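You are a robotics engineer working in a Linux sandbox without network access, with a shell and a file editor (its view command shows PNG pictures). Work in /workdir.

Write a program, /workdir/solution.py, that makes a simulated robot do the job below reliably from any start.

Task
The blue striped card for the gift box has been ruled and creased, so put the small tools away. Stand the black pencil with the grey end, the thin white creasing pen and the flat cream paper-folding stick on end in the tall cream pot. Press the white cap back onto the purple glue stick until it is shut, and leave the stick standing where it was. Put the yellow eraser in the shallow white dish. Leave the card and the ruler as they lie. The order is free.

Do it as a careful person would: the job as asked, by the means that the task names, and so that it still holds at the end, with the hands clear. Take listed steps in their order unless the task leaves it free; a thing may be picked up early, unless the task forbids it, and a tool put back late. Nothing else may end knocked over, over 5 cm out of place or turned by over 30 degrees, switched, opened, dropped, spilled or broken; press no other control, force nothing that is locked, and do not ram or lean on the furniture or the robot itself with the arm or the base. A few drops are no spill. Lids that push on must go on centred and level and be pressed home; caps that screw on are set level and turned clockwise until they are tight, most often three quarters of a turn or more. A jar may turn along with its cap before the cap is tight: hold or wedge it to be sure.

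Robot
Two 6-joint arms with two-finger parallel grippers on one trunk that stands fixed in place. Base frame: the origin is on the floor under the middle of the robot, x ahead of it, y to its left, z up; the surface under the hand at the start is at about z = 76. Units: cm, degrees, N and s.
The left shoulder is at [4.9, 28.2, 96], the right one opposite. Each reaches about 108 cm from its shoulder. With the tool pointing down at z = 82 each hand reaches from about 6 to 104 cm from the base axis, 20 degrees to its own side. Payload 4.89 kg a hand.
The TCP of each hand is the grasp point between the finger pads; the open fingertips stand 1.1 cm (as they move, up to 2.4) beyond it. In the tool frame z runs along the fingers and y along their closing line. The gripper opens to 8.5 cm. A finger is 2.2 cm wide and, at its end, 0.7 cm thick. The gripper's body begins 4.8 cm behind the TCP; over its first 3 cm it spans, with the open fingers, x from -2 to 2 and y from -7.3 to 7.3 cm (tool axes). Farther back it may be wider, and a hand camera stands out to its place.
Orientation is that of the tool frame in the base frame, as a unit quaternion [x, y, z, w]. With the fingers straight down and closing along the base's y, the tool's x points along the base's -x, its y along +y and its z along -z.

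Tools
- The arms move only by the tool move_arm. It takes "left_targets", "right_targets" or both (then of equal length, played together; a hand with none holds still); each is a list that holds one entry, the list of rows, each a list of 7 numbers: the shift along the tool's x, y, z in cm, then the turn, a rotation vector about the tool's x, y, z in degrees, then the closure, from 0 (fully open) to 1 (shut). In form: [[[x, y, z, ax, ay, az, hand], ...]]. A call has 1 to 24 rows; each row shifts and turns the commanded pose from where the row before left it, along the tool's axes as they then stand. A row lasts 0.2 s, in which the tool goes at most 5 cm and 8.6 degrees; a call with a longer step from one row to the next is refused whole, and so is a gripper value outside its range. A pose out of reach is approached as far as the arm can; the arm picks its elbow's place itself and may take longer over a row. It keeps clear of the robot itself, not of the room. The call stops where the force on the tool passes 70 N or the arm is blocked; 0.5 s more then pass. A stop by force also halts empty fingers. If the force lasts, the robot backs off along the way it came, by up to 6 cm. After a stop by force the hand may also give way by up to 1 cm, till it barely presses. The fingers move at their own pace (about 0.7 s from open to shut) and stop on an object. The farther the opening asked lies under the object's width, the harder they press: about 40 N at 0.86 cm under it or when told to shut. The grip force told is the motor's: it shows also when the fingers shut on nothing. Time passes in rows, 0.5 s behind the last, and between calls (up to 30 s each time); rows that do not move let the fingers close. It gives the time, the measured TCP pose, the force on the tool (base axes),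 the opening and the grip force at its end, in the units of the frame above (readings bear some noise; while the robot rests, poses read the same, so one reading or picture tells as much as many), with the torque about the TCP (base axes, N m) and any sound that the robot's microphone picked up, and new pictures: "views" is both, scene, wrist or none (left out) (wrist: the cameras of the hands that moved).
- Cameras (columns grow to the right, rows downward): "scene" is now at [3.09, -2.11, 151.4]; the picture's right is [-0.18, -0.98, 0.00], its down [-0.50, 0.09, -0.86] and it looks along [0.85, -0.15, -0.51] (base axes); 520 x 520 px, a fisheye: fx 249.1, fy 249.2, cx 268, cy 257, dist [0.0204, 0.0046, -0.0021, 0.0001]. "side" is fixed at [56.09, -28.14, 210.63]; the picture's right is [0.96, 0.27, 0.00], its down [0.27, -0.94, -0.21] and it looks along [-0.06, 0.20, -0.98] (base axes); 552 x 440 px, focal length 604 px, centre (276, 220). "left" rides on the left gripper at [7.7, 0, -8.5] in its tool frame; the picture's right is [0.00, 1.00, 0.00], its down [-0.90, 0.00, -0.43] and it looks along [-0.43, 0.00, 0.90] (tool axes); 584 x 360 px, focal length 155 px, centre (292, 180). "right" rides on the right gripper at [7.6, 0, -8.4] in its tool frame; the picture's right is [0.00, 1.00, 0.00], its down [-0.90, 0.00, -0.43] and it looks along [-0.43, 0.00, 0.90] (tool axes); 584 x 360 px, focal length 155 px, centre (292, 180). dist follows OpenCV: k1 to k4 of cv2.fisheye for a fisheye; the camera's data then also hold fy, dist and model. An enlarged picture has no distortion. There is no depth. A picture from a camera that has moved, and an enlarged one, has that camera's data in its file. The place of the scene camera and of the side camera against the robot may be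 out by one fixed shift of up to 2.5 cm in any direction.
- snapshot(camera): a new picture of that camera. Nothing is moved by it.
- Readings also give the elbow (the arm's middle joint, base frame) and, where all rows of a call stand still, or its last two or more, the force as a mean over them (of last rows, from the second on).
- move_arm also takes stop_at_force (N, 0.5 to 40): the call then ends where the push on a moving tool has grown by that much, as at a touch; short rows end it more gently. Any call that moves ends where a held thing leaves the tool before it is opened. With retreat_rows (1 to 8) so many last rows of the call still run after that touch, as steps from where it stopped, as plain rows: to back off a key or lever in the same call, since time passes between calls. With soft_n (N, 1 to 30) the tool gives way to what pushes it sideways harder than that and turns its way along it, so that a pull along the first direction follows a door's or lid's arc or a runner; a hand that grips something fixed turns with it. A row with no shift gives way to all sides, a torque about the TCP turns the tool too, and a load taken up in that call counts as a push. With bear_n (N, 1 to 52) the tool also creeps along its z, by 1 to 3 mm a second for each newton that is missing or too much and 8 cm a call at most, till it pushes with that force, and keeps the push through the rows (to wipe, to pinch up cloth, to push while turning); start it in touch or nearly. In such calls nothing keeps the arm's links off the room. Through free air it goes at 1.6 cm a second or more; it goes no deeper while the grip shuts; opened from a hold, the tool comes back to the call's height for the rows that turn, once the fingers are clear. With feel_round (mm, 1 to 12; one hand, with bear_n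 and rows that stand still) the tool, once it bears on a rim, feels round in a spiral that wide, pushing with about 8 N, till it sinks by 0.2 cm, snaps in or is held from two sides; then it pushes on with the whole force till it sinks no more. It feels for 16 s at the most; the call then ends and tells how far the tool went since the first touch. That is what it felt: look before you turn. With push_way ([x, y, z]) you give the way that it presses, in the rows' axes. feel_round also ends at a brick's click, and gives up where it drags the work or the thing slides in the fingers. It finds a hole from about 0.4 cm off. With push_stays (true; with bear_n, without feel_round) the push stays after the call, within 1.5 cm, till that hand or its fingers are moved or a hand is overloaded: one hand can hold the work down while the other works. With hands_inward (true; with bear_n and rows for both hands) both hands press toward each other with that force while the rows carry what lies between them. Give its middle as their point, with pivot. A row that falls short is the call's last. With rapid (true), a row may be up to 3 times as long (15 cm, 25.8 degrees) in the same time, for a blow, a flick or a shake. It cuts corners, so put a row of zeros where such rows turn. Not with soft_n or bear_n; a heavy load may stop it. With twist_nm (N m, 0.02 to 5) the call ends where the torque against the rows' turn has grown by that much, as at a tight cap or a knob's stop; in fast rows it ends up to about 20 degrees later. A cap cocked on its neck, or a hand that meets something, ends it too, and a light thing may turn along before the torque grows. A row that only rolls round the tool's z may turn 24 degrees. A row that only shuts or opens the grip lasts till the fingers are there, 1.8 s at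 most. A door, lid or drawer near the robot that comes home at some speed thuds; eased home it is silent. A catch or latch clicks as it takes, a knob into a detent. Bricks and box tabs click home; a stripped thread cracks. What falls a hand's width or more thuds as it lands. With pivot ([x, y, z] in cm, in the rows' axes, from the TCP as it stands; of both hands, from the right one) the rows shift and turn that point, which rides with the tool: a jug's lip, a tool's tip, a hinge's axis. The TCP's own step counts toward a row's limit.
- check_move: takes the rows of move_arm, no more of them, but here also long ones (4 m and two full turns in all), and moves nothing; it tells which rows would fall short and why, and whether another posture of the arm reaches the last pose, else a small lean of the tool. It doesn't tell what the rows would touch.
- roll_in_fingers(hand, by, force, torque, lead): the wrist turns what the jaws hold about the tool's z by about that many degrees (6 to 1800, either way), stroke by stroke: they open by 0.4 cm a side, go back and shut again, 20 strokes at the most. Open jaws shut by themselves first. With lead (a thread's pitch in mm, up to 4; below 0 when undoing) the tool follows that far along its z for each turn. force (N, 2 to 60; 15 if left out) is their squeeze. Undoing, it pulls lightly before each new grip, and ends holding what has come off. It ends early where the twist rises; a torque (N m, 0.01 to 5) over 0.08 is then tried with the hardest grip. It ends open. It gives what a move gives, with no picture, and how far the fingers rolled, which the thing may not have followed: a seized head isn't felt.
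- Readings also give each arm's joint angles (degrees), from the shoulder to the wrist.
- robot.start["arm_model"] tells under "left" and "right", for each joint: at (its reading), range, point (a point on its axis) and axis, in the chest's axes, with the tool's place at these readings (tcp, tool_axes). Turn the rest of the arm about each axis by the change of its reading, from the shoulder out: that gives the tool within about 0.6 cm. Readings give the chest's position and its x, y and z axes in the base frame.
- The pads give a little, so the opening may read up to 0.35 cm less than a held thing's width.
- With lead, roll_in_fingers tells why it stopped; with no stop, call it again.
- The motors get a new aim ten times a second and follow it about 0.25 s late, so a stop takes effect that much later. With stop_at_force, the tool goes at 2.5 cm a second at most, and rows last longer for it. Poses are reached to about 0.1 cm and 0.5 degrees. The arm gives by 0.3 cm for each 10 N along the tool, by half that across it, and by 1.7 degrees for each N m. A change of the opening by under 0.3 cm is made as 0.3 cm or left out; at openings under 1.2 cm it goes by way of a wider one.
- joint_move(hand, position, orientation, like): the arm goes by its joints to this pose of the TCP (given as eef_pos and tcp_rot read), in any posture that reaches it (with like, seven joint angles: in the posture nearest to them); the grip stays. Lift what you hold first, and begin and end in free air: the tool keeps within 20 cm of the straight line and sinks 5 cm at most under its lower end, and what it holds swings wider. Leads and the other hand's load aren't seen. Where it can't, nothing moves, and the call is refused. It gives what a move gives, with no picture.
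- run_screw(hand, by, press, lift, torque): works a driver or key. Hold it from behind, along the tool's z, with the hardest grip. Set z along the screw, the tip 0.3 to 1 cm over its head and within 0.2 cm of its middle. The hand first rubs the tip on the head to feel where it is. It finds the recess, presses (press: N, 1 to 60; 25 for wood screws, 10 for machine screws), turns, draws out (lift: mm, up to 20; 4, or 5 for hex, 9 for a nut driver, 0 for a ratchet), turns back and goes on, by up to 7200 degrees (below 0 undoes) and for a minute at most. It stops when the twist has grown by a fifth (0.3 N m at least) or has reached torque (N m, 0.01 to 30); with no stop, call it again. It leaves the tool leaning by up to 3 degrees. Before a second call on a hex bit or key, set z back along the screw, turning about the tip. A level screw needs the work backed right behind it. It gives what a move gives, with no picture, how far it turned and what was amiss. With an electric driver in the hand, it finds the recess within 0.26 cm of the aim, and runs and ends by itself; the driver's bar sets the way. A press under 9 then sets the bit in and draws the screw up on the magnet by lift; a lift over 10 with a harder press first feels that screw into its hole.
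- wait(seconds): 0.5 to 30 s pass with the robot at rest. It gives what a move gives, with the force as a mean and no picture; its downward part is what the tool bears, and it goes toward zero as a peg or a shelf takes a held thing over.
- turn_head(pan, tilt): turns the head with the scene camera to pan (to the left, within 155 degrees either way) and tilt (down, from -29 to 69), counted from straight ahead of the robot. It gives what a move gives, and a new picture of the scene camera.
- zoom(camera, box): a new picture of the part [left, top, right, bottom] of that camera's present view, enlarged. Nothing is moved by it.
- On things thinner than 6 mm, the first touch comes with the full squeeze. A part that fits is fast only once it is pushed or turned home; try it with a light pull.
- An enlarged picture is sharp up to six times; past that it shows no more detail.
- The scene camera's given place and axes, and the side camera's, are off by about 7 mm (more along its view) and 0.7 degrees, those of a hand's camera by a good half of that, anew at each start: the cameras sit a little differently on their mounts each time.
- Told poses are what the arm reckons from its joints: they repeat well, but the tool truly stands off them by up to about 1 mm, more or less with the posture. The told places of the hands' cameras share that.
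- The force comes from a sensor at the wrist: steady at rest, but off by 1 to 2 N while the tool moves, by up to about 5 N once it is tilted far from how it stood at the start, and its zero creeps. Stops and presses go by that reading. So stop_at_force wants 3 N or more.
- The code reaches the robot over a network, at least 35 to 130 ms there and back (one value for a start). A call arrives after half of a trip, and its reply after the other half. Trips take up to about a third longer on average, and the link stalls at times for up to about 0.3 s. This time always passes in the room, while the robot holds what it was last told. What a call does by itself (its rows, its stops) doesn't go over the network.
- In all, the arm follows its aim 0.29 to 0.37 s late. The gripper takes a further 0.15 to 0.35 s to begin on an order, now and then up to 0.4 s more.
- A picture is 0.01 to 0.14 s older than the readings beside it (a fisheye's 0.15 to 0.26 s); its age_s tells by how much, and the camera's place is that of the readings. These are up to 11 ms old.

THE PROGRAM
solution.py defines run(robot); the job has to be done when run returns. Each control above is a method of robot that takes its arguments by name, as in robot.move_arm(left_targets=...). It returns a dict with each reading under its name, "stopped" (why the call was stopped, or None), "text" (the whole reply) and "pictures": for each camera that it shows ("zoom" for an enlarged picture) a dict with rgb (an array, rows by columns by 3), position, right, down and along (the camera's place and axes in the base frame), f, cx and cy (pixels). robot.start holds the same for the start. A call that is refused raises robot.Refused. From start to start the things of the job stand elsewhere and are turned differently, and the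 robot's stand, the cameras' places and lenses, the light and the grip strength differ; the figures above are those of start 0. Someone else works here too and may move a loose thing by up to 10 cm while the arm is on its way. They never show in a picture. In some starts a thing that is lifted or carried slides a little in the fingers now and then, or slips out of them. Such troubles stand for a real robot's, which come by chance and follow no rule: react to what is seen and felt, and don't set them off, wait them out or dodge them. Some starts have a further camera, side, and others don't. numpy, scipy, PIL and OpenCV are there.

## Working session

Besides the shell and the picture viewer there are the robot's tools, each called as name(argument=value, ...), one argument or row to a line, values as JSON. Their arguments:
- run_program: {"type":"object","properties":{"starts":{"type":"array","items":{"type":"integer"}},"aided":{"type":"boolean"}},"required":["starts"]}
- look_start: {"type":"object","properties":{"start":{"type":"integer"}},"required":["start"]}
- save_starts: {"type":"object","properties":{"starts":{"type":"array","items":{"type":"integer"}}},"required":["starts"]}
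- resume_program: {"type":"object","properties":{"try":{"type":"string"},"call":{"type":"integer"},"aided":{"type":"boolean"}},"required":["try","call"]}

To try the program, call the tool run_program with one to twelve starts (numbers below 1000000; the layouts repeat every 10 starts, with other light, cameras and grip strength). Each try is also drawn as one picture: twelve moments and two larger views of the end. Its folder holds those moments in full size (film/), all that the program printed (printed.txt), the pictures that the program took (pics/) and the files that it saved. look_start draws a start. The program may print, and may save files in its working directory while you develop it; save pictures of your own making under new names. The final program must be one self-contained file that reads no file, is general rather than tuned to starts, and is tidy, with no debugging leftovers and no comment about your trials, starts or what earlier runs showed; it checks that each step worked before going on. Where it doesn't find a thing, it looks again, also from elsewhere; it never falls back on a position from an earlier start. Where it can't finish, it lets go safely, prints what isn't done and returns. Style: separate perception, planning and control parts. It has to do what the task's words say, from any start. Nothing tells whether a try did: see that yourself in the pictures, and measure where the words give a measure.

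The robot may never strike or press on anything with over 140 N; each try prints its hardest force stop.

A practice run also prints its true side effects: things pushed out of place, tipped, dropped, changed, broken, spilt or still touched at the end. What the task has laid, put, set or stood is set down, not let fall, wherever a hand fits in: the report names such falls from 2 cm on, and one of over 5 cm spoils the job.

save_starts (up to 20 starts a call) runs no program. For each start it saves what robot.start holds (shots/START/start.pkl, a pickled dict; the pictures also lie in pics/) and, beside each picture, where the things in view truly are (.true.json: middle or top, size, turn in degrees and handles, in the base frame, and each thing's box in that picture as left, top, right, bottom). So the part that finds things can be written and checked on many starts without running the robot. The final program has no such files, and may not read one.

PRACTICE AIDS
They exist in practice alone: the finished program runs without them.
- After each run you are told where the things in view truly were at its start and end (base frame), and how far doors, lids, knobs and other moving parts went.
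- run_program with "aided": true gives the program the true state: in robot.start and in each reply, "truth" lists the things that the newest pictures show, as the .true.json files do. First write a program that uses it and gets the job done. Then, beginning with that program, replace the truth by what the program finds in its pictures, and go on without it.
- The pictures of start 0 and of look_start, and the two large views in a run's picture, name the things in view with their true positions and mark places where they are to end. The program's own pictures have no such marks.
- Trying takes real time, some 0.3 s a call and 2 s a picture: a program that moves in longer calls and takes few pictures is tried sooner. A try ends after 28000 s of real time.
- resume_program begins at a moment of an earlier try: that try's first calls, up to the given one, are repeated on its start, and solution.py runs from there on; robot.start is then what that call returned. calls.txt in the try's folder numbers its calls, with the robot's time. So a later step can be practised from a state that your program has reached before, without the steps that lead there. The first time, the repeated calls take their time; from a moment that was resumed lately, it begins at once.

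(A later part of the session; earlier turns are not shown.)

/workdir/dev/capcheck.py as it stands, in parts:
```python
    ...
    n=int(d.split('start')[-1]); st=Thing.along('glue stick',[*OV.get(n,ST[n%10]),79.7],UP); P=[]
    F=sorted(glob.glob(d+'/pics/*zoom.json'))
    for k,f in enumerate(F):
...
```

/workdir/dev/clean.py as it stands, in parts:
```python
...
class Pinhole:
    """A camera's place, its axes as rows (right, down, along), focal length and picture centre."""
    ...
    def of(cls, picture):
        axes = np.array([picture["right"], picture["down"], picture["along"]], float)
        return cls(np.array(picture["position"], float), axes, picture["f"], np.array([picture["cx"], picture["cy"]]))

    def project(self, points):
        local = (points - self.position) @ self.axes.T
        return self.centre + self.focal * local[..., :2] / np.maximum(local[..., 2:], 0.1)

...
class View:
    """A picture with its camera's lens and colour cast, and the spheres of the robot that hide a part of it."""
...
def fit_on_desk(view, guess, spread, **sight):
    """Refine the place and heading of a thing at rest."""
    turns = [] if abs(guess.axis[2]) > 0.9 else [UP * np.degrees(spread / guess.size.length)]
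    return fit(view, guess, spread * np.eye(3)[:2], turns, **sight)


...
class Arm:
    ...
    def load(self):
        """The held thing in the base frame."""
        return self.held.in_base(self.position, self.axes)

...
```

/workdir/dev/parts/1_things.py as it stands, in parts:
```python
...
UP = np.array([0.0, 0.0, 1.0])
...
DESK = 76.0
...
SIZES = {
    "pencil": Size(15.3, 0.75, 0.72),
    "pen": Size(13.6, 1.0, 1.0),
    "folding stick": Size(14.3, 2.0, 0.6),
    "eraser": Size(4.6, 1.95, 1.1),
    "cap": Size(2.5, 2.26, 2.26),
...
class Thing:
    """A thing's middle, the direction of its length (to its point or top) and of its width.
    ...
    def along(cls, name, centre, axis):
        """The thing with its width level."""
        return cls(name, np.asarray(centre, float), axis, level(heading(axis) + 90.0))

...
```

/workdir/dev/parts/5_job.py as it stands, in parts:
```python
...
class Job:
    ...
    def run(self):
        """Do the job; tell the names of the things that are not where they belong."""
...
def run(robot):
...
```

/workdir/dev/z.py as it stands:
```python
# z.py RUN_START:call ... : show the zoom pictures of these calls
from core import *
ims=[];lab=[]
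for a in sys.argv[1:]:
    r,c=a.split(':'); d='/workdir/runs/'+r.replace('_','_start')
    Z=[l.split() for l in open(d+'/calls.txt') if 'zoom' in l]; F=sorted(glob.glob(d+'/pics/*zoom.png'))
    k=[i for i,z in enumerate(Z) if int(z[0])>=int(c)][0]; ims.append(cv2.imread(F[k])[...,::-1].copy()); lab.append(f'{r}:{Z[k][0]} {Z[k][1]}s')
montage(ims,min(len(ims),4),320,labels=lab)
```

View /workdir/dev/a.png

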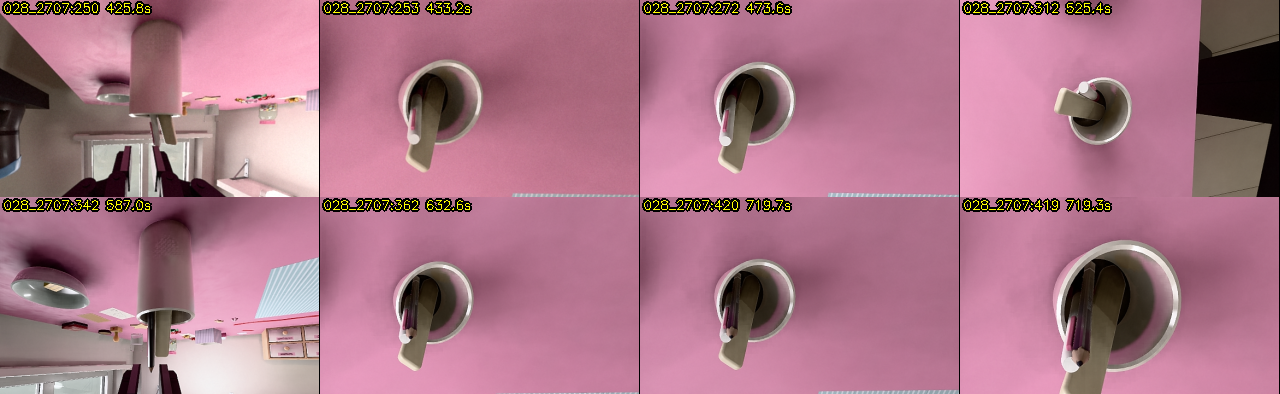

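```bash
cd /workdir/dev; cat parts/2b_shapes.py; sed -n '/^class World/,$p' parts/1_things.py
```

```text
# ----------------------------------------------------------------------------
# Perception: matching shapes to a view
# ----------------------------------------------------------------------------

# A profile lists corners as (place along the axis, half width, colour up to the next corner).
# The glue stick's ends at its collar, so that it suits the stick both open and shut.
PROFILES = {
    "pencil": [(-7.55, 0, "grey"), (-7.55, 0.37, "grey"), (-5.55, 0.37, None), (-5.2, 0.37, "black"),
               (6.85, 0.37, "mirrored white"), (7.65, 0.02, None)],
    "pen": [(-6.78, 0, "white"), (-6.78, 0.37, "white"), (-6.1, 0.45, "white"), (1.88, 0.47, "rose"),
            (5.05, 0.49, "rose"), (5.07, 0.3, None), (6.1, 0.08, None), (6.8, 0.06, None)],
    "folding stick": [(-7.1, 0, "cream"), (-7.1, 0.95, "cream"), (5.68, 0.95, "cream"), (6.3, 0.77, "cream"),
                      (7.1, 0.32, "cream"), (7.15, 0, None)],
    "eraser": [(-2.27, 0.95, None), (-2.05, 1.0, "yellow"), (0.66, 0.99, "mirrored white"), (2.27, 0.95, None)],
    "cap": [(-1.25, 0, "shaded white"), (-1.25, 0.9, "white"), (-1.25, 1.13, "glossy white"),
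            (1.15, 1.13, "bright white"), (1.27, 1.03, "bright white"), (1.27, 0, None)],
    "glue stick": [(-3.7, 1.05, "glossy white"), (-2.53, 1.07, "purple"), (1.78, 1.08, "glossy white"),
                   (2.06, 1.05, None)],
    "pot": [(-4.47, 3.02, "glossy white"), (4.46, 3.2, "white"), (4.46, 2.79, "hollow"), (4.46, 0, None)],
    "dish": [(1.82, 5.18, "white"), (1.85, 4.99, "white"), (1.85, 0, None)],
}
TELLTALE_COLOURS = ("rose", "black", "cream", "yellow")
BOXY = ("eraser", "folding stick")
FAINT = 0.28
SEEN = 0.42
SURE = 0.58
FINE = 0.04
GRID = 0.3
LIT_DEPTH = 3.0
TRIALS = 20000
RANDOM = np.random.default_rng(0)

# Edges of an open finger pad in the tool frame, with y counted from the pad's face.
PAD_OUTLINE = np.array([[(-1.05, 0.0, -2.5), (-1.03, 0.0, 0.6)], [(-0.6, 0.0, 1.08), (0.7, 0.0, 1.1)],
                        [(0.97, 0.1, 0.98), (0.97, 0.62, 0.98)], [(1.1, 0.67, 0.15), (1.1, 0.67, 0.7)],
                        [(-0.95, 0.0, -2.64), (-0.6, 0.0, -2.64)]])

Match = namedtuple("Match", "score thing")


def cap_colours(pose):
    """The colours that replace those of a standing cap where it lies on its side or is raised into the hand's shade."""
    if np.all(np.abs(pose.axis[..., 2]) < 0.7):
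        return {"white": "side-lit white", "bright white": "side-lit white", "glossy white": "white"}
    return {"bright white": "any white"} if np.all(pose.centre[..., 2] > DESK + 3.0) else {}


class Shape:
    """The edges and colours that a thing shows, sampled at a spacing.

    A sample is (place along the axis, half width, angle from the side that faces the camera,
    -1 or 1 on the outline, -1 or 1 on an end face).
    """

    def __init__(self, name, spacing):
        self.name, self.size = name, SIZES[name]
        profile = PROFILES[name]
        edges, flanks, patches = [], [], defaultdict(list)
        for (*first, colour), (*second, _) in zip(profile, profile[1:]):
            run = np.subtract(second, first)
            count = int(round(np.linalg.norm(run) / spacing))
            for share in (np.arange(count) + 0.5) / count:
                spot = first + share * run
                if run[0] > 0.15:
                    edges += [[(*(spot + step * run), 90 * side, side, 0) for step in (0, 0.01)] for side in (-1, 1)]
                    patches[colour] += [(*spot, angle, 0, 0) for angle in (-35, 0, 35)]
                    if colour in TELLTALE_COLOURS:
                        flanks += [(*(spot + (0, 0.5 * abs(side))), 90 * side, side, 0) for side in (0, -1, 1)]
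                elif self.end_at(spot[0]):
                    patches[colour] += [(*spot, angle, 0, self.end_at(spot[0])) for angle in (45, 135, 225, 315)]
        for (*_, colour_before), (along, radius, colour) in zip(profile[:1] + profile, profile):
            end = self.end_at(along)
            if radius > 0.2 and (end or colour != colour_before):
                angles = np.linspace(-180, 180, int(np.clip(2 * np.pi * radius / spacing, 8, 32)), endpoint=False)
                edges += [[(along, radius, angle + step, 0, end) for step in (0, 1)]
                          for angle in angles if end or abs(angle) < 80]
        self.edges, self.onward = np.array(edges, np.float32).transpose(1, 0, 2)
        self.flanks = np.array(flanks, np.float32)
        thirds = np.digitize(self.edges[:, 0] / self.size.length, [-1 / 6, 1 / 6])
        self.stretches = np.eye(3, dtype=np.float32)[thirds * (name in RODS)]
        self.patches = {colour: np.array(samples, np.float32) for colour, samples in patches.items() if colour}
        self.main_colour = max(self.patches, key=lambda colour: len(self.patches[colour]))

    def end_at(self, along):
        return np.sign(along) * (abs(along) > self.size.length / 2 - 0.15)

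    def place(self, samples, poses, eye):
        """Where the samples lie in each pose, and whether their side and their end squarely face the eye."""
        along, radius, angle, outline, end = samples.T
        flatness = self.size.thickness / self.size.width
        frames = np.stack([poses.axis, poses.across, np.cross(poses.axis, poses.across)], axis=1).astype(np.float32)
        beyond, beside, above = (frames @ (eye - poses.centre).astype(np.float32)[..., None]).transpose(1, 0, 2)
        above, angle = above / flatness, np.radians(angle)
        away = np.hypot(beside, above) + 1e-6
        side_faces = away * np.where(outline, 0.7, np.cos(angle)) > radius * (1 + np.abs(beyond) * radius / 40)
        if self.name in BOXY:
            beside, above = np.cbrt(np.cbrt([beside, above]))
        angle = angle + np.arctan2(above, beside) - outline * np.arcsin(np.minimum(radius / away, 1))
        cos, sin = np.cos(angle), np.sin(angle)
        if self.name in BOXY:
            radius = radius / np.maximum(np.maximum(np.abs(cos), np.abs(sin)), 0.78)
        local = np.stack([np.broadcast_to(along, cos.shape), radius * cos, radius * flatness * sin], axis=-1)
        return poses.centre[:, None] + local @ frames, side_faces, beyond * end > self.size.length / 2

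    def edge_scores(self, view, poses, tolerance, exposed, least, screens):
        points, side_faces, end_faces = self.place(self.edges, poses, view.lens.position)
        match, in_sight = view.edge_match(points, self.place(self.onward, poses, view.lens.position)[0], tolerance)
        facing = (side_faces | end_faces) & exposed(points)
        seen = (facing & in_sight & view.past(screens, points)).astype(np.float32)
        expected = np.maximum(np.maximum(seen.sum(axis=1), least * facing.sum(axis=1)), 0.2 * len(self.edges))
        in_stretches = np.maximum(seen @ self.stretches, least * facing @ self.stretches)
        weakest_stretch = (((match * seen) @ self.stretches + 1) / (in_stretches + 1)).min(axis=1)
        return (match * seen).sum(axis=1) / expected * np.minimum(0.6 + weakest_stretch, 1.0)

    def colour_scores(self, view, poses, exposed, screens):
        logs, weights = 0.0, 1e-6
        recoloured = cap_colours(poses[:1]) if self.name == "cap" else {}
        for colour, samples in self.patches.items():
            points, side_faces, end_faces = self.place(samples, poses, view.lens.position)
            match, in_sight = view.colour_match(points, recoloured.get(colour, colour))
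            seen = np.where(samples[:, 4], end_faces, side_faces) & exposed(points)
            seen &= in_sight & view.past(screens, points)
            count = seen.sum(axis=1)
            logs = logs + np.sqrt(count) * np.log(0.1 + 0.9 * (match * seen).sum(axis=1) / np.maximum(count, 1))
            weights = weights + np.sqrt(count)
        return np.exp(logs / weights)

    def contrast_scores(self, view, poses):
        """How clearly the telltale colour stands out against what lies on either side of it."""
        if not len(self.flanks):
            return 1.0
        points = self.place(self.flanks, poses, view.lens.position)[0]
        middle, left, right = (points[:, first::3] for first in range(3))
        return np.minimum(0.35 + np.minimum(view.contrast(middle, left), view.contrast(middle, right)).mean(axis=1), 1)

    def scores(self, view, poses, tolerance, exposed=lambda points: True, least=0.6, screens=()):
        """How well each pose suits the view, from 0 to 1.

        Only points that are exposed count. The score falls where under `least` of these is in sight
        past the screens, and for a rod that is seen end on.
        """
        scores = (self.edge_scores(view, poses, tolerance, exposed, least, screens)
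                  * self.colour_scores(view, poses, exposed, screens) * self.contrast_scores(view, poses))
        broadside = np.linalg.norm(np.cross(poses.axis, unit(view.lens.position - poses.centre)), axis=1)
        return scores * np.minimum(broadside / 0.33, 1.0) if self.name in RODS else scores


SHAPES = {name: Shape(name, 0.35) for name in SIZES}
ROUGH_SHAPES = {name: Shape(name, np.clip(max(size) / 6, 0.8, 1.6)) for name, size in SIZES.items()}


def maximise(score, dimensions, coarse, rounds=9, count=120):
    """The best of ever closer random trials; score takes rows of unit spread and a shrinking tolerance."""
    best, spread = np.zeros(dimensions), np.eye(dimensions)
    for tolerance in np.geomspace(coarse, FINE, rounds):
        trials = RANDOM.multivariate_normal(best, spread, count)
        leaders = trials[np.argsort(-score(trials, tolerance))[:count // 8]]
        best = leaders[:count // 20].mean(axis=0)
        spread = 0.9 * (leaders - best).T @ (leaders - best) / len(leaders) + 0.15 * spread
    return best


def fit(view, guess, shifts, turns=(), pivot=None, stiffness=0.0, **sight):
    """Refine a pose by multiples of these shifts and turns; stiffness holds it near the guess."""
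    moves = np.array([(*shift, 0, 0, 0) for shift in shifts] + [(0, 0, 0, *turn) for turn in turns])

    def score(trials, tolerance):
        return SHAPES[guess.name].scores(view, guess.moved(trials @ moves, pivot), tolerance, **sight)

    best = maximise(lambda trials, tolerance: score(trials, tolerance) - stiffness * (trials ** 2).sum(axis=1),
                    len(moves), coarse=0.25, rounds=5 + len(moves), count=40 * len(moves))
    return Match(score(best[None], FINE)[0], guess.moved(best @ moves, pivot))


def best_guesses(view, poses, count, **sight):
    """The few distinct poses, out of many, that suit the view best."""
    for shapes, tolerance in ((ROUGH_SHAPES, 0.3), (SHAPES, 0.2)):
        batches = np.array_split(np.arange(len(poses.centre)), 1 + len(poses.centre) // 2000)
        scores = [shapes[poses.name].scores(view, poses[batch], tolerance, **sight) for batch in batches]
        poses = poses[np.argsort(-np.concatenate(scores))[:600]]
    guesses = []
    while len(poses.centre) and len(guesses) < count:
        guesses.append(poses[0])
        poses = poses[poses.distance(poses[0]) > 0.8 + poses.size.length / 10]
    return guesses


def best_match(matches):
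    return max(matches, key=lambda match: match.score, default=Match(0.0, None))


def outweighs(elsewhere, expected):
    """Whether a match is good enough, and enough better than the one at the expected pose, to be believed."""
    if elsewhere.score < SURE - 0.05:
        return False
    return elsewhere.score > expected.score + 0.02 + 0.04 * min(elsewhere.thing.distance(expected.thing), 3.0)


def fit_on_desk(view, guess, spread, **sight):
    """Refine the place and heading of a thing at rest."""
    turns = [] if abs(guess.axis[2]) > 0.9 else [UP * np.degrees(spread / guess.size.length)]
    return fit(view, guess, spread * np.eye(3)[:2], turns, **sight)


def attitudes(name):
    """The ways in which a thing may rest at the origin, the usual one first."""
    length, width, thickness = SIZES[name]
    lying, standing = Thing.along(name, thickness / 2 * UP, level(0.0)), Thing.along(name, length / 2 * UP, UP)
    if name == "cap":
        return [standing, replace(standing, axis=-UP), lying]
    if name == "eraser":
        return [lying, Thing(name, width / 2 * UP, level(0.0), UP)]
    return [standing if name in STANDING else lying]


def likely_poses(view, attitude, spots):
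    """Poses of a thing at those spots whose colour allows for it."""
    if abs(attitude.axis[2]) > 0.9:
        on_desk, in_sight = view.colour_match(spots + attitude.size.length * UP, "desk")
        spots = spots[in_sight & (on_desk < 0.9)]
        return attitude.moved(np.c_[spots, np.zeros_like(spots)])
    match, in_sight = view.colour_match(spots + attitude.centre, SHAPES[attitude.name].main_colour)
    spots = spots[in_sight & (match > 0.4) & (view.colour_match(spots + attitude.centre, "desk")[0] < 0.9)]
    headings = int(np.clip(40000 / max(len(spots), 1), 8, 40))
    yaws = 360.0 * (np.arange(headings) + RANDOM.random((len(spots), 1))).ravel() / headings
    return attitude.moved(np.c_[np.repeat(spots, headings, axis=0), np.outer(yaws, UP)])


def openness(view, thing):
    """The share of a thing's surroundings that is bare desk or card."""
    around = thing.surroundings(0.9)
    if thing.name in RODS:
        line, aside = np.linspace(thing.foot, thing.top, 12), (thing.size.width / 2 + 0.9) * thing.across
        around = np.vstack([line - aside, line + aside])
    bare, in_sight = view.colour_match(around, "bare")
    return (bare * in_sight).sum() / max(in_sight.sum(), 1)


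def search_desk(view, name, spots, **sight):
    """The likeliest matches of a thing at rest on one of these spots."""
    matches = []
    for rank, attitude in enumerate(attitudes(name)):
        for guess in best_guesses(view, likely_poses(view, attitude, spots), 2 if rank else 4, **sight):
            score, thing = fit_on_desk(view, guess, 0.4, **sight)
            in_dish = thing.centre[2] > DESK + attitude.centre[2] + DISH_FLOOR / 2
            score *= (0.88 if rank else 1.0) * min(0.5 + in_dish + openness(view, thing), 1.0)
            matches.append(Match(score, thing))
    return matches


def search_pot(view, rod, pot):
    """The best match of a rod that leans in the pot, the same way up as it was and not far from there."""
    def exposed(points):
        to_eye, depth = view.lens.position - points, pot.top[2] - points[..., 2:]
        at_rim = points + to_eye * depth / np.maximum(to_eye[..., 2:], 0.1) - pot.top
        return depth[..., 0] < LIT_DEPTH * (np.linalg.norm(at_rim, axis=-1) < POT_BORE)

    def directions():
        return level(RANDOM.uniform(0, 360, TRIALS))

    def near_wall():
        return (POT_BORE - 0.3 - RANDOM.exponential(0.2, (TRIALS, 1))) * directions()

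    feet = pot.foot + POT_FLOOR * UP + near_wall()
    ways = unit(pot.top + near_wall() - feet)
    poses = Thing(rod.name, feet + ways * rod.size.length / 2, np.copysign(1, rod.axis[2]) * ways,
                  unit(np.cross(ways, directions())))
    nearest = poses[np.argsort(poses.distance(rod))[:TRIALS // 50]]
    guesses = best_guesses(view, nearest, 1, exposed=exposed) + best_guesses(view, poses, 3, exposed=exposed)
    matches = [fit(view, guess, 0.15 * np.eye(3)[:2], [*np.eye(3)[:2], 12 * guess.axis], stiffness=0.003,
                   exposed=exposed) for guess in guesses]
    return max(matches, key=lambda match: match.score - 0.04 * min(match.thing.distance(rod), 5.0))


def covers(view, rod, other):
    """Whether a rod's outline takes in the upper part of another rod."""
    normal = unit(np.cross(rod.axis, rod.centre - view.lens.position))
    upper = other.centre + np.outer((2.5, 6.5), other.axis * np.sign(other.axis[2]))
    return np.abs((upper - rod.centre) @ normal).max() < rod.extent(normal) / 2 + 0.1


def fit_on_stick(view, stick):
    """The best match of the cap on the glue stick, at any depth; at the very top it may sit askew."""
    caps = [Thing.along("cap", stick.top + (SIZES["cap"].length / 2 - depth) * UP, UP)
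            for depth in np.linspace(0.0, CAP_TRAVEL, 3)]
    return best_match(fit(view, cap, np.diag([0.03, 0.03, 0.5]), play * np.eye(3)[:2], cap.foot, stiffness=0.01)
                      for cap, play in zip(caps, (12.0, 2.0, 0.5)))


def fit_in_hand(view, arm):
    """The best match of the held thing, which may have slid and swung between the pads."""
    guess, y = arm.load, arm.axes[:, 1]
    grip, swing = arm.to_base([0, 0, FINGERTIP - 0.5]), np.degrees(0.1 / guess.size.length)
    slides = np.array([0.3 * guess.axis, 0.12 * np.cross(y, guess.axis), 0.1 * y])
    freedom = dict(shifts=slides, turns=[swing * np.cross(y, guess.axis), 3.0 * y], pivot=grip, stiffness=0.007)
    slips = RANDOM.normal(size=(TRIALS, 3)) * RANDOM.uniform(0.3, 3.0, (TRIALS, 1))
    poses = guess.moved(np.c_[slips[:, :2] @ slides[:2], np.outer(7.0 * slips[:, 2], y)], grip)
    near, far = (fit(view, pose, **freedom) for pose in [guess, *best_guesses(view, poses, 1)])
    return far if outweighs(far, near) else near


def mount_error(view, arm):
    """How far a hand camera sits off its told place, in the tool frame, as the open pads show."""
    lines = np.concatenate([(PAD_OUTLINE + [0, arm.gap / 2, 0]) * [1, side, 1] for side in (-1, 1)])
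    points = np.linspace(lines[:, 0], lines[:, 1], 13)
    points, onward = points[:-1].reshape(-1, 3), points[1:].reshape(-1, 3)

    def score(errors, tolerance):
        match, _ = view.edge_match(*(arm.to_base(p - errors[:, None]) for p in (points, onward)), tolerance)
        return match.mean(axis=1)

    trials = RANDOM.normal(0, 0.55, (TRIALS, 3))
    rough = trials[np.argmax(score(trials, 0.08))]
    return rough + 0.08 * maximise(lambda steps, tolerance: score(rough + 0.08 * steps, tolerance / 2), 3, 0.15)


class World:
    """What is known of the desk: its near right corner, the job's things, and points that other things may fill.

    A thing is unchecked from when a hand lets go of it until it is seen again.
    """
    corner: np.ndarray = field(default_factory=lambda: FAR_CORNER * [0, -1])
    things: dict = field(default_factory=dict)
    unchecked: set = field(default_factory=set)
    clutter: np.ndarray = field(default_factory=lambda: np.zeros((0, 3)))

    def __getitem__(self, name):
        if name not in self.things:
            raise Setback(f"the {name} has not been found")
        return self.things[name]

    def missing(self):
        return [name for name in (*STANDING, *HOMES) if name not in self.things]

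    def at_home(self, name):
        """Whether a thing is in or on the thing that it belongs to."""
        if name not in self.things or HOMES.get(name) not in self.things:
            return False
        thing, home = self[name], self[HOMES[name]]
        aside, height = np.linalg.norm((thing.centre - home.centre)[:2]), thing.centre[2] - DESK
        if name == "eraser":
            return aside < 3.5
        return aside < home.size.width / 2 and 5.0 < height < 12.0 and abs(thing.axis[2]) > 0.8

    def cap_depth(self):
        """How far the cap has gone down over the glue stick."""
        return self["glue stick"].top[2] - self["cap"].foot[2] if self.at_home("cap") else 0.0

    def done(self, name):
        there = self.cap_depth() > CAP_TRAVEL - 0.25 if name == "cap" else self.at_home(name)
        return there and name not in self.unchecked

    def place(self, thing):
        """Note a thing's pose; what is in it or on it goes along."""
        for name, home in HOMES.items():
            if home == thing.name and self.at_home(name):
                self.things[name] = replace(self[name], centre=self[name].centre + thing.centre - self[home].centre)
        self.things[thing.name] = thing
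        self.unchecked.discard(thing.name)

    def screens(self, name):
        """The tall things that may hide this one."""
        return [self[other] for other in ("pot", "glue stick") if other != name and other in self.things]

    def resting_spots(self, low, high, spacing, name=None):
        """A grid of the points between two corners on which a thing can rest."""
        low, high = np.maximum(low[:2], self.corner + 1.0), np.minimum(high[:2], FAR_CORNER)
        spots = grid(np.arange(low[0], high[0], spacing), np.arange(low[1], high[1], spacing), [DESK])
        if "dish" in self.things and name in HOMES:
            spots[np.linalg.norm(spots - self["dish"].foot, axis=1) < 3.5, 2] += DISH_FLOOR
        return spots
```

```bash
cd /workdir/dev; export OMP_NUM_THREADS=1 OPENBLAS_NUM_THREADS=1; cat ../runs/028_start2505/printed.txt; cat core.py; cat > pottrace.py <<'E'
# pottrace.py RUN_START x y [name]: fitted place of the pot in each zoom picture that shows it
from core import *
d='/workdir/runs/'+sys.argv[1].replace('_','_start'); name=sys.argv[4] if len(sys.argv)>4 else 'pot'
t=Thing.along(name,[float(sys.argv[2]),float(sys.argv[3]),DESK+SIZES[name].length/2],UP)
Z=[l.split() for l in open(d+'/calls.txt') if 'zoom' in l]; F=sorted(glob.glob(d+'/pics/*zoom.json'))
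for z,f in zip(Z,F):
    L=Pinhole.of(json.load(open(f))); px=L.project(np.array([t.top,t.foot]))
    if (px>15).all() and (px<[570,345]).all() and np.linalg.norm(L.position-t.centre)<42:
        im=cv2.imread(f[:-4]+'png')[...,::-1].copy(); v=View(im,L,0,()); m=fit_on_desk(v,t,1.0)
        if m.score>0.5: t=m.thing; print(z[0],z[1],np.round(t.centre[:2],1),round(float(m.score),1),end=' | ')
E
python - <<'E'
import json,glob
for f in glob.glob('/workdir/shots/5/**/*.true.json',recursive=True)[:1]:
    for t in json.load(open(f)) if isinstance(json.load(open(f)),list) else json.load(open(f)).items(): print(str(t)[:200])
E
```

```text
Setback with the eraser: the right arm stopped: stopped in row 3 (right hand): the held thing left the tool; the commanded pose is now the measured one.
Setback with the eraser: the left arm stopped: stopped in row 5 (left hand): the held thing left the tool; the commanded pose is now the measured one.
import sys,time; sys.path[:0]=['/workdir','/workdir/dev']
from common import *
exec(''.join(open(f'/workdir/dev/parts/{n}.py').read() for n in('0_head','1_things','2a_camera','2b_shapes','2c_eyes')))
cv2.setNumThreads(1)
NAMES={'graphite pencil':'pencil','creasing pen':'pen','paper burnisher':'folding stick','eraser':'eraser','glue stick cap':'cap','glue stick':'glue stick','brush pot':'pot','bead dish':'dish'}
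def from_truth(n,t):
    if n in('pot','dish','glue stick','cap'): ax=UP.copy()
    else:
        L=SIZES[n]; h=t['foot_top_z'][1]-t['foot_top_z'][0]
        el=0 if h<L.width+0.25 else np.arcsin(min(1,h/np.hypot(L.length,L.thickness*0.7)))-np.arctan2(L.thickness*0.7,L.length)
        ax=level(t['yaw'])*np.cos(el)+UP*np.sin(el)
    return Thing.along(n,t['centre'],ax)
MOUNTS=pickle.load(open('/workdir/dev/mounts.pkl','rb'))
class FakeArm:
    def __init__(s,e): s.position,s.axes,s.gap=e['tool']; s.held=e['held'] and Thing(**e['held']); s.side=e['side']
    def to_base(s,p): return s.position+np.array(p)@s.axes.T
    load=property(lambda s:s.held.in_base(s.position,s.axes))
def corrected(e,m):
    m=np.r_[m,0,0,0][:6]; L=Pinhole(**e['lens']); A=e['tool'][1]
    return replace(L,position=L.position+A@m[:3],axes=L.axes@A@Rotation.from_rotvec(m[3:],degrees=True).as_matrix().T@A.T)
def view_of(e,m=None,past=True):
    if 'blockers' in e: return View(rgb(e),Pinhole(**e['lens']),e.get('cast',0),e['blockers'])
    from types import SimpleNamespace as N
    c=Camera.__new__(Camera); c.arm=FakeArm(e); c.other_arm=N(pose=0,kinematics=N(spheres=lambda *a:np.zeros((0,4))))
    return View(rgb(e),corrected(e,m),e.get('cast',0),c.blockers() if past else ())
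def on_desk(e,n):
    t=e['truth'].get(n)
    return t and n in e['fresh'] and t['foot_top_z'][0]<76.15 and not (e['held'] and e['held']['name']==n) and (n!='cap' or t['tilt']<5)
def capped(e): return e['truth']['cap']['centre'][2]>82 and not (e['held'] and e['held']['name']=='cap')
def draw(view,t,im=None,col=(0,255,0)):
    im=view.rgb.copy() if im is None else im
    if t is None: return im
    S=SHAPES[t.name]; pts,a,b=S.place(S.edges,t[None],view.lens.position)
    for p in view.lens.project(pts)[a|b]: cv2.circle(im,(int(p[0]),int(p[1])),1,col,-1)
    return im
def pad_errors(L):
    C=[e for e in L['log'] if e['tag'][0]=='calib'][-2:]
    return {e['side']:mount_error(View(rgb(e),Pinhole(**e['lens']),0,()),FakeArm(e)) for e in C}
def attitude(n):
    s=SIZES[n]
    return Thing.along(n,s.length/2*UP,UP) if n in STANDING+('cap',) else Thing.along(n,s.thickness/2*UP,level(0.))
('time_s', 0.0)
('things', [{'name': 'graphite pencil', 'centre': [74.1, 15.9, 76.4], 'size': [15.3, 0.8, 0.7], 'yaw': 157.0, 'tilt': 0, 'foot_top_z': [76.0, 76.7], 'box': [352, 337, 393, 397]}, {'name': 'brush pot',
```

```bash
cd /workdir/dev; export OMP_NUM_THREADS=1 OPENBLAS_NUM_THREADS=1; python - <<'E'
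import json,glob,subprocess
f=glob.glob('/workdir/shots/5/**/*scene.true.json',recursive=True)[0]
for t in json.load(open(f))['things']:
    print(t['name'],t['centre'])
    if t['name']=='brush pot': p=t['centre']
subprocess.run(['python','pottrace.py','028_2505',str(p[0]),str(p[1])])
E
echo; awk '{k=$4; if(k==prev){n++} else {if(prev!="")printf "%s x%d; ", first, n; first=$1" "substr($4,1,1); n=1; prev=k}} END{print first" x"n}' ../runs/028_start2505/calls.txt
```

```text
66 103.8 [ 66.  -24.6] 0.7 | 259 422.3 [ 65.9 -24.2] 0.5 | 317 540.8 [ 64.9 -23.8] 0.6 | 340 572.1 [ 65.3 -23.9] 0.6 | 341 572.6 [ 65.2 -23.9] 0.6 | graphite pencil [74.1, 15.9, 76.4]
brush pot [66.2, -24.9, 80.5]
creasing pen [75.2, -36.2, 76.5]
paper burnisher [75.7, -11.2, 76.3]
glue stick [61.1, -2.5, 79.7]
eraser [65.9, -9.5, 76.5]
bead dish [41.7, -13.1, 77.9]
gift tag [67.0, -36.0, 76.0]
gift tag [66.5, -45.5, 76.0]
glue stick cap [48.0, 0.0, 77.2]
star stamp [79.0, -48.0, 79.0]
wooden star [82.4, -38.0, 76.2]
ink pad lid [67.4, -58.0, 77.7]
ink pad [67.5, -58.0, 76.7]

1 m x4; 5 z x4; 9 m x2; 11 z x12; 23 m x1; 24 z x3; 27 m x1; 28 z x5; 33 m x5; 38 z x5; 43 m x1; 44 z x5; 49 m x9; 58 z x2; 60 m x4; 64 z x1; 65 m x1; 66 z x3; 69 m x1; 70 z x5; 75 m x12; 87 z x12; 99 m x2; 101 z x3; 104 m x1; 105 z x4; 109 m x5; 114 z x3; 117 m x8; 125 z x12; 137 m x2; 139 z x3; 142 m x1; 143 z x5; 148 m x5; 153 z x4; 157 m x2; 159 z x2; 161 m x2; 163 z x1; 164 m x2; 166 z x1; 167 m x3; 170 z x2; 172 m x2; 174 z x3; 177 m x1; 178 z x5; 183 m x6; 189 z x5; 194 m x4; 198 z x2; 200 m x3; 203 z x1; 204 m x3; 207 z x2; 209 m x1; 210 z x2; 212 m x3; 215 z x1; 216 m x2; 218 z x1; 219 m x1; 220 z x2; 222 m x4; 226 z x2; 228 m x1; 229 z x3; 232 m x1; 233 z x4; 237 m x6; 243 z x5; 248 m x2; 250 z x3; 253 m x3; 256 z x1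; 257 m x2; 259 z x1; 260 m x1; 261 z x2; 263 m x4; 267 z x1; 268 m x2; 270 z x2; 272 m x6; 278 z x4; 282 m x2; 284 z x3; 287 m x3; 290 z x1; 291 m x2; 293 z x1; 294 m x4; 298 z x12; 310 m x1; 311 z x2; 313 m x1; 314 z x4; 318 m x2; 320 z x4; 324 m x2; 326 z x4; 330 m x2; 332 z x4; 336 m x1; 337 z x2; 339 m x1; 340 z x2; 342 m x1; 343 z x3; 346 m x6; 352 z x4; 356 m x2; 358 z x3; 361 m x2; 363 z x1; 364 m x2; 366 z x1; 367 m x3; 370 z x12; 382 m x2
```

```bash
cd /workdir/dev; export OMP_NUM_THREADS=1 OPENBLAS_NUM_THREADS=1; python z.py $(for c in 171 203 208 215 218 221 256 259 269 290 293 312 363 366; do echo 028_2505:$c; done)
```

```text
(no output)
```

View /workdir/dev/a.png

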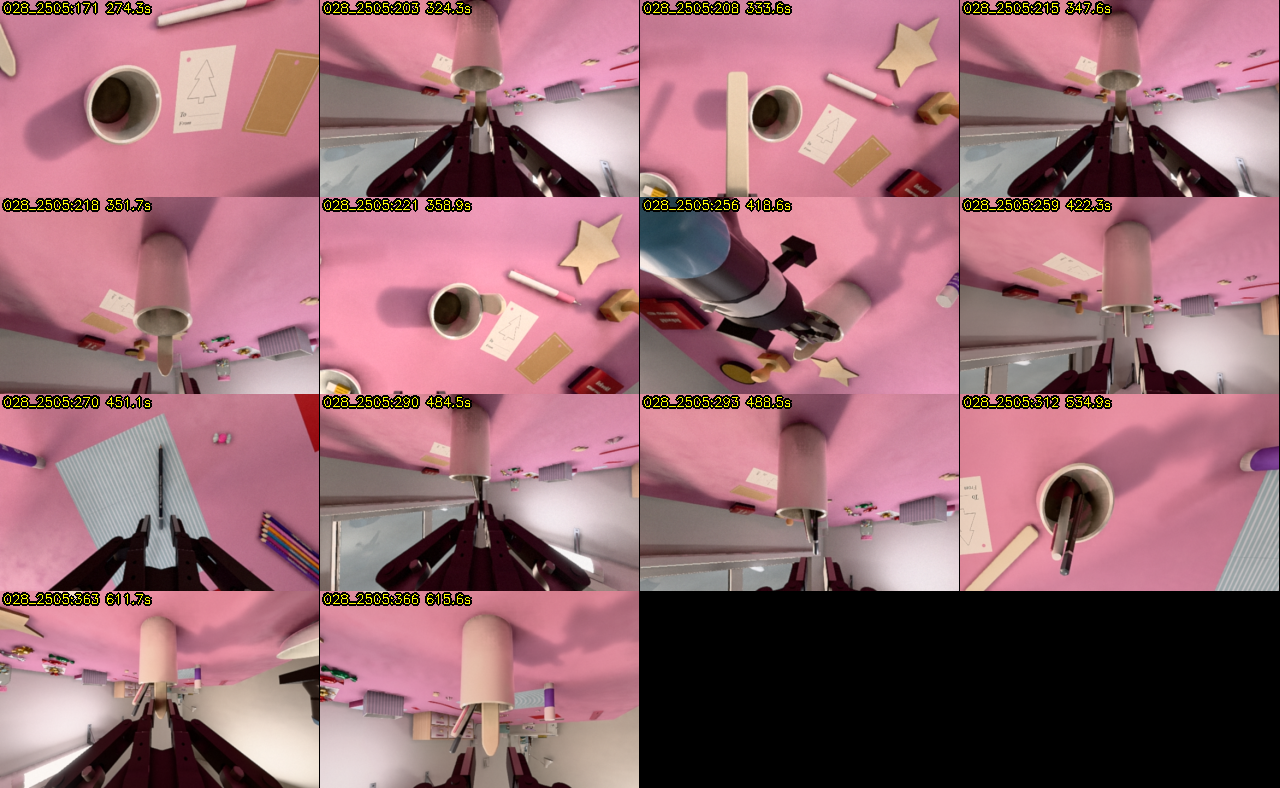

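```bash
cd /workdir/dev; export OMP_NUM_THREADS=1 OPENBLAS_NUM_THREADS=1; sed -i 's/montage(ims,min(len(ims),4),320,labels=lab)/import os; n=int(os.environ.get("N",4)); montage(ims,min(len(ims),n),1280\/\/n,labels=lab)/' z.py; N=3 python z.py $(for c in 220 226 229 233 244 246 250 251 252 259 261 262; do echo 028_2505:$c; done); sed -n '198,262p' ../runs/028_start2505/calls.txt | grep move | cut -c1-140
```

```text
200 318.8 s move_arm
201 322.1 s move_arm
202 324.2 s move_arm
204 327.6 s move_arm
205 332.2 s move_arm
206 333.1 s move_arm
209 338.3 s move_arm
212 342.8 s move_arm
213 346.1 s move_arm
214 347.4 s move_arm
216 349.8 s move_arm
217 351.6 s move_arm
219 358.3 s move_arm
222 366.3 s move_arm
223 367.2 s move_arm
224 370.5 s move_arm
225 371.4 s move_arm
228 377.8 s move_arm
232 382.2 s move_arm
237 387.7 s move_arm
238 390.1 s move_arm
239 391.0 s move_arm
240 392.7 s move_arm
241 394.6 s move_arm
242 395.9 s move_arm
248 403.5 s move_arm
249 407.8 s move_arm
253 412.9 s move_arm
254 416.1 s move_arm
255 418.5 s move_arm
257 420.5 s move_arm
258 422.2 s move_arm
260 432.9 s move_arm
```

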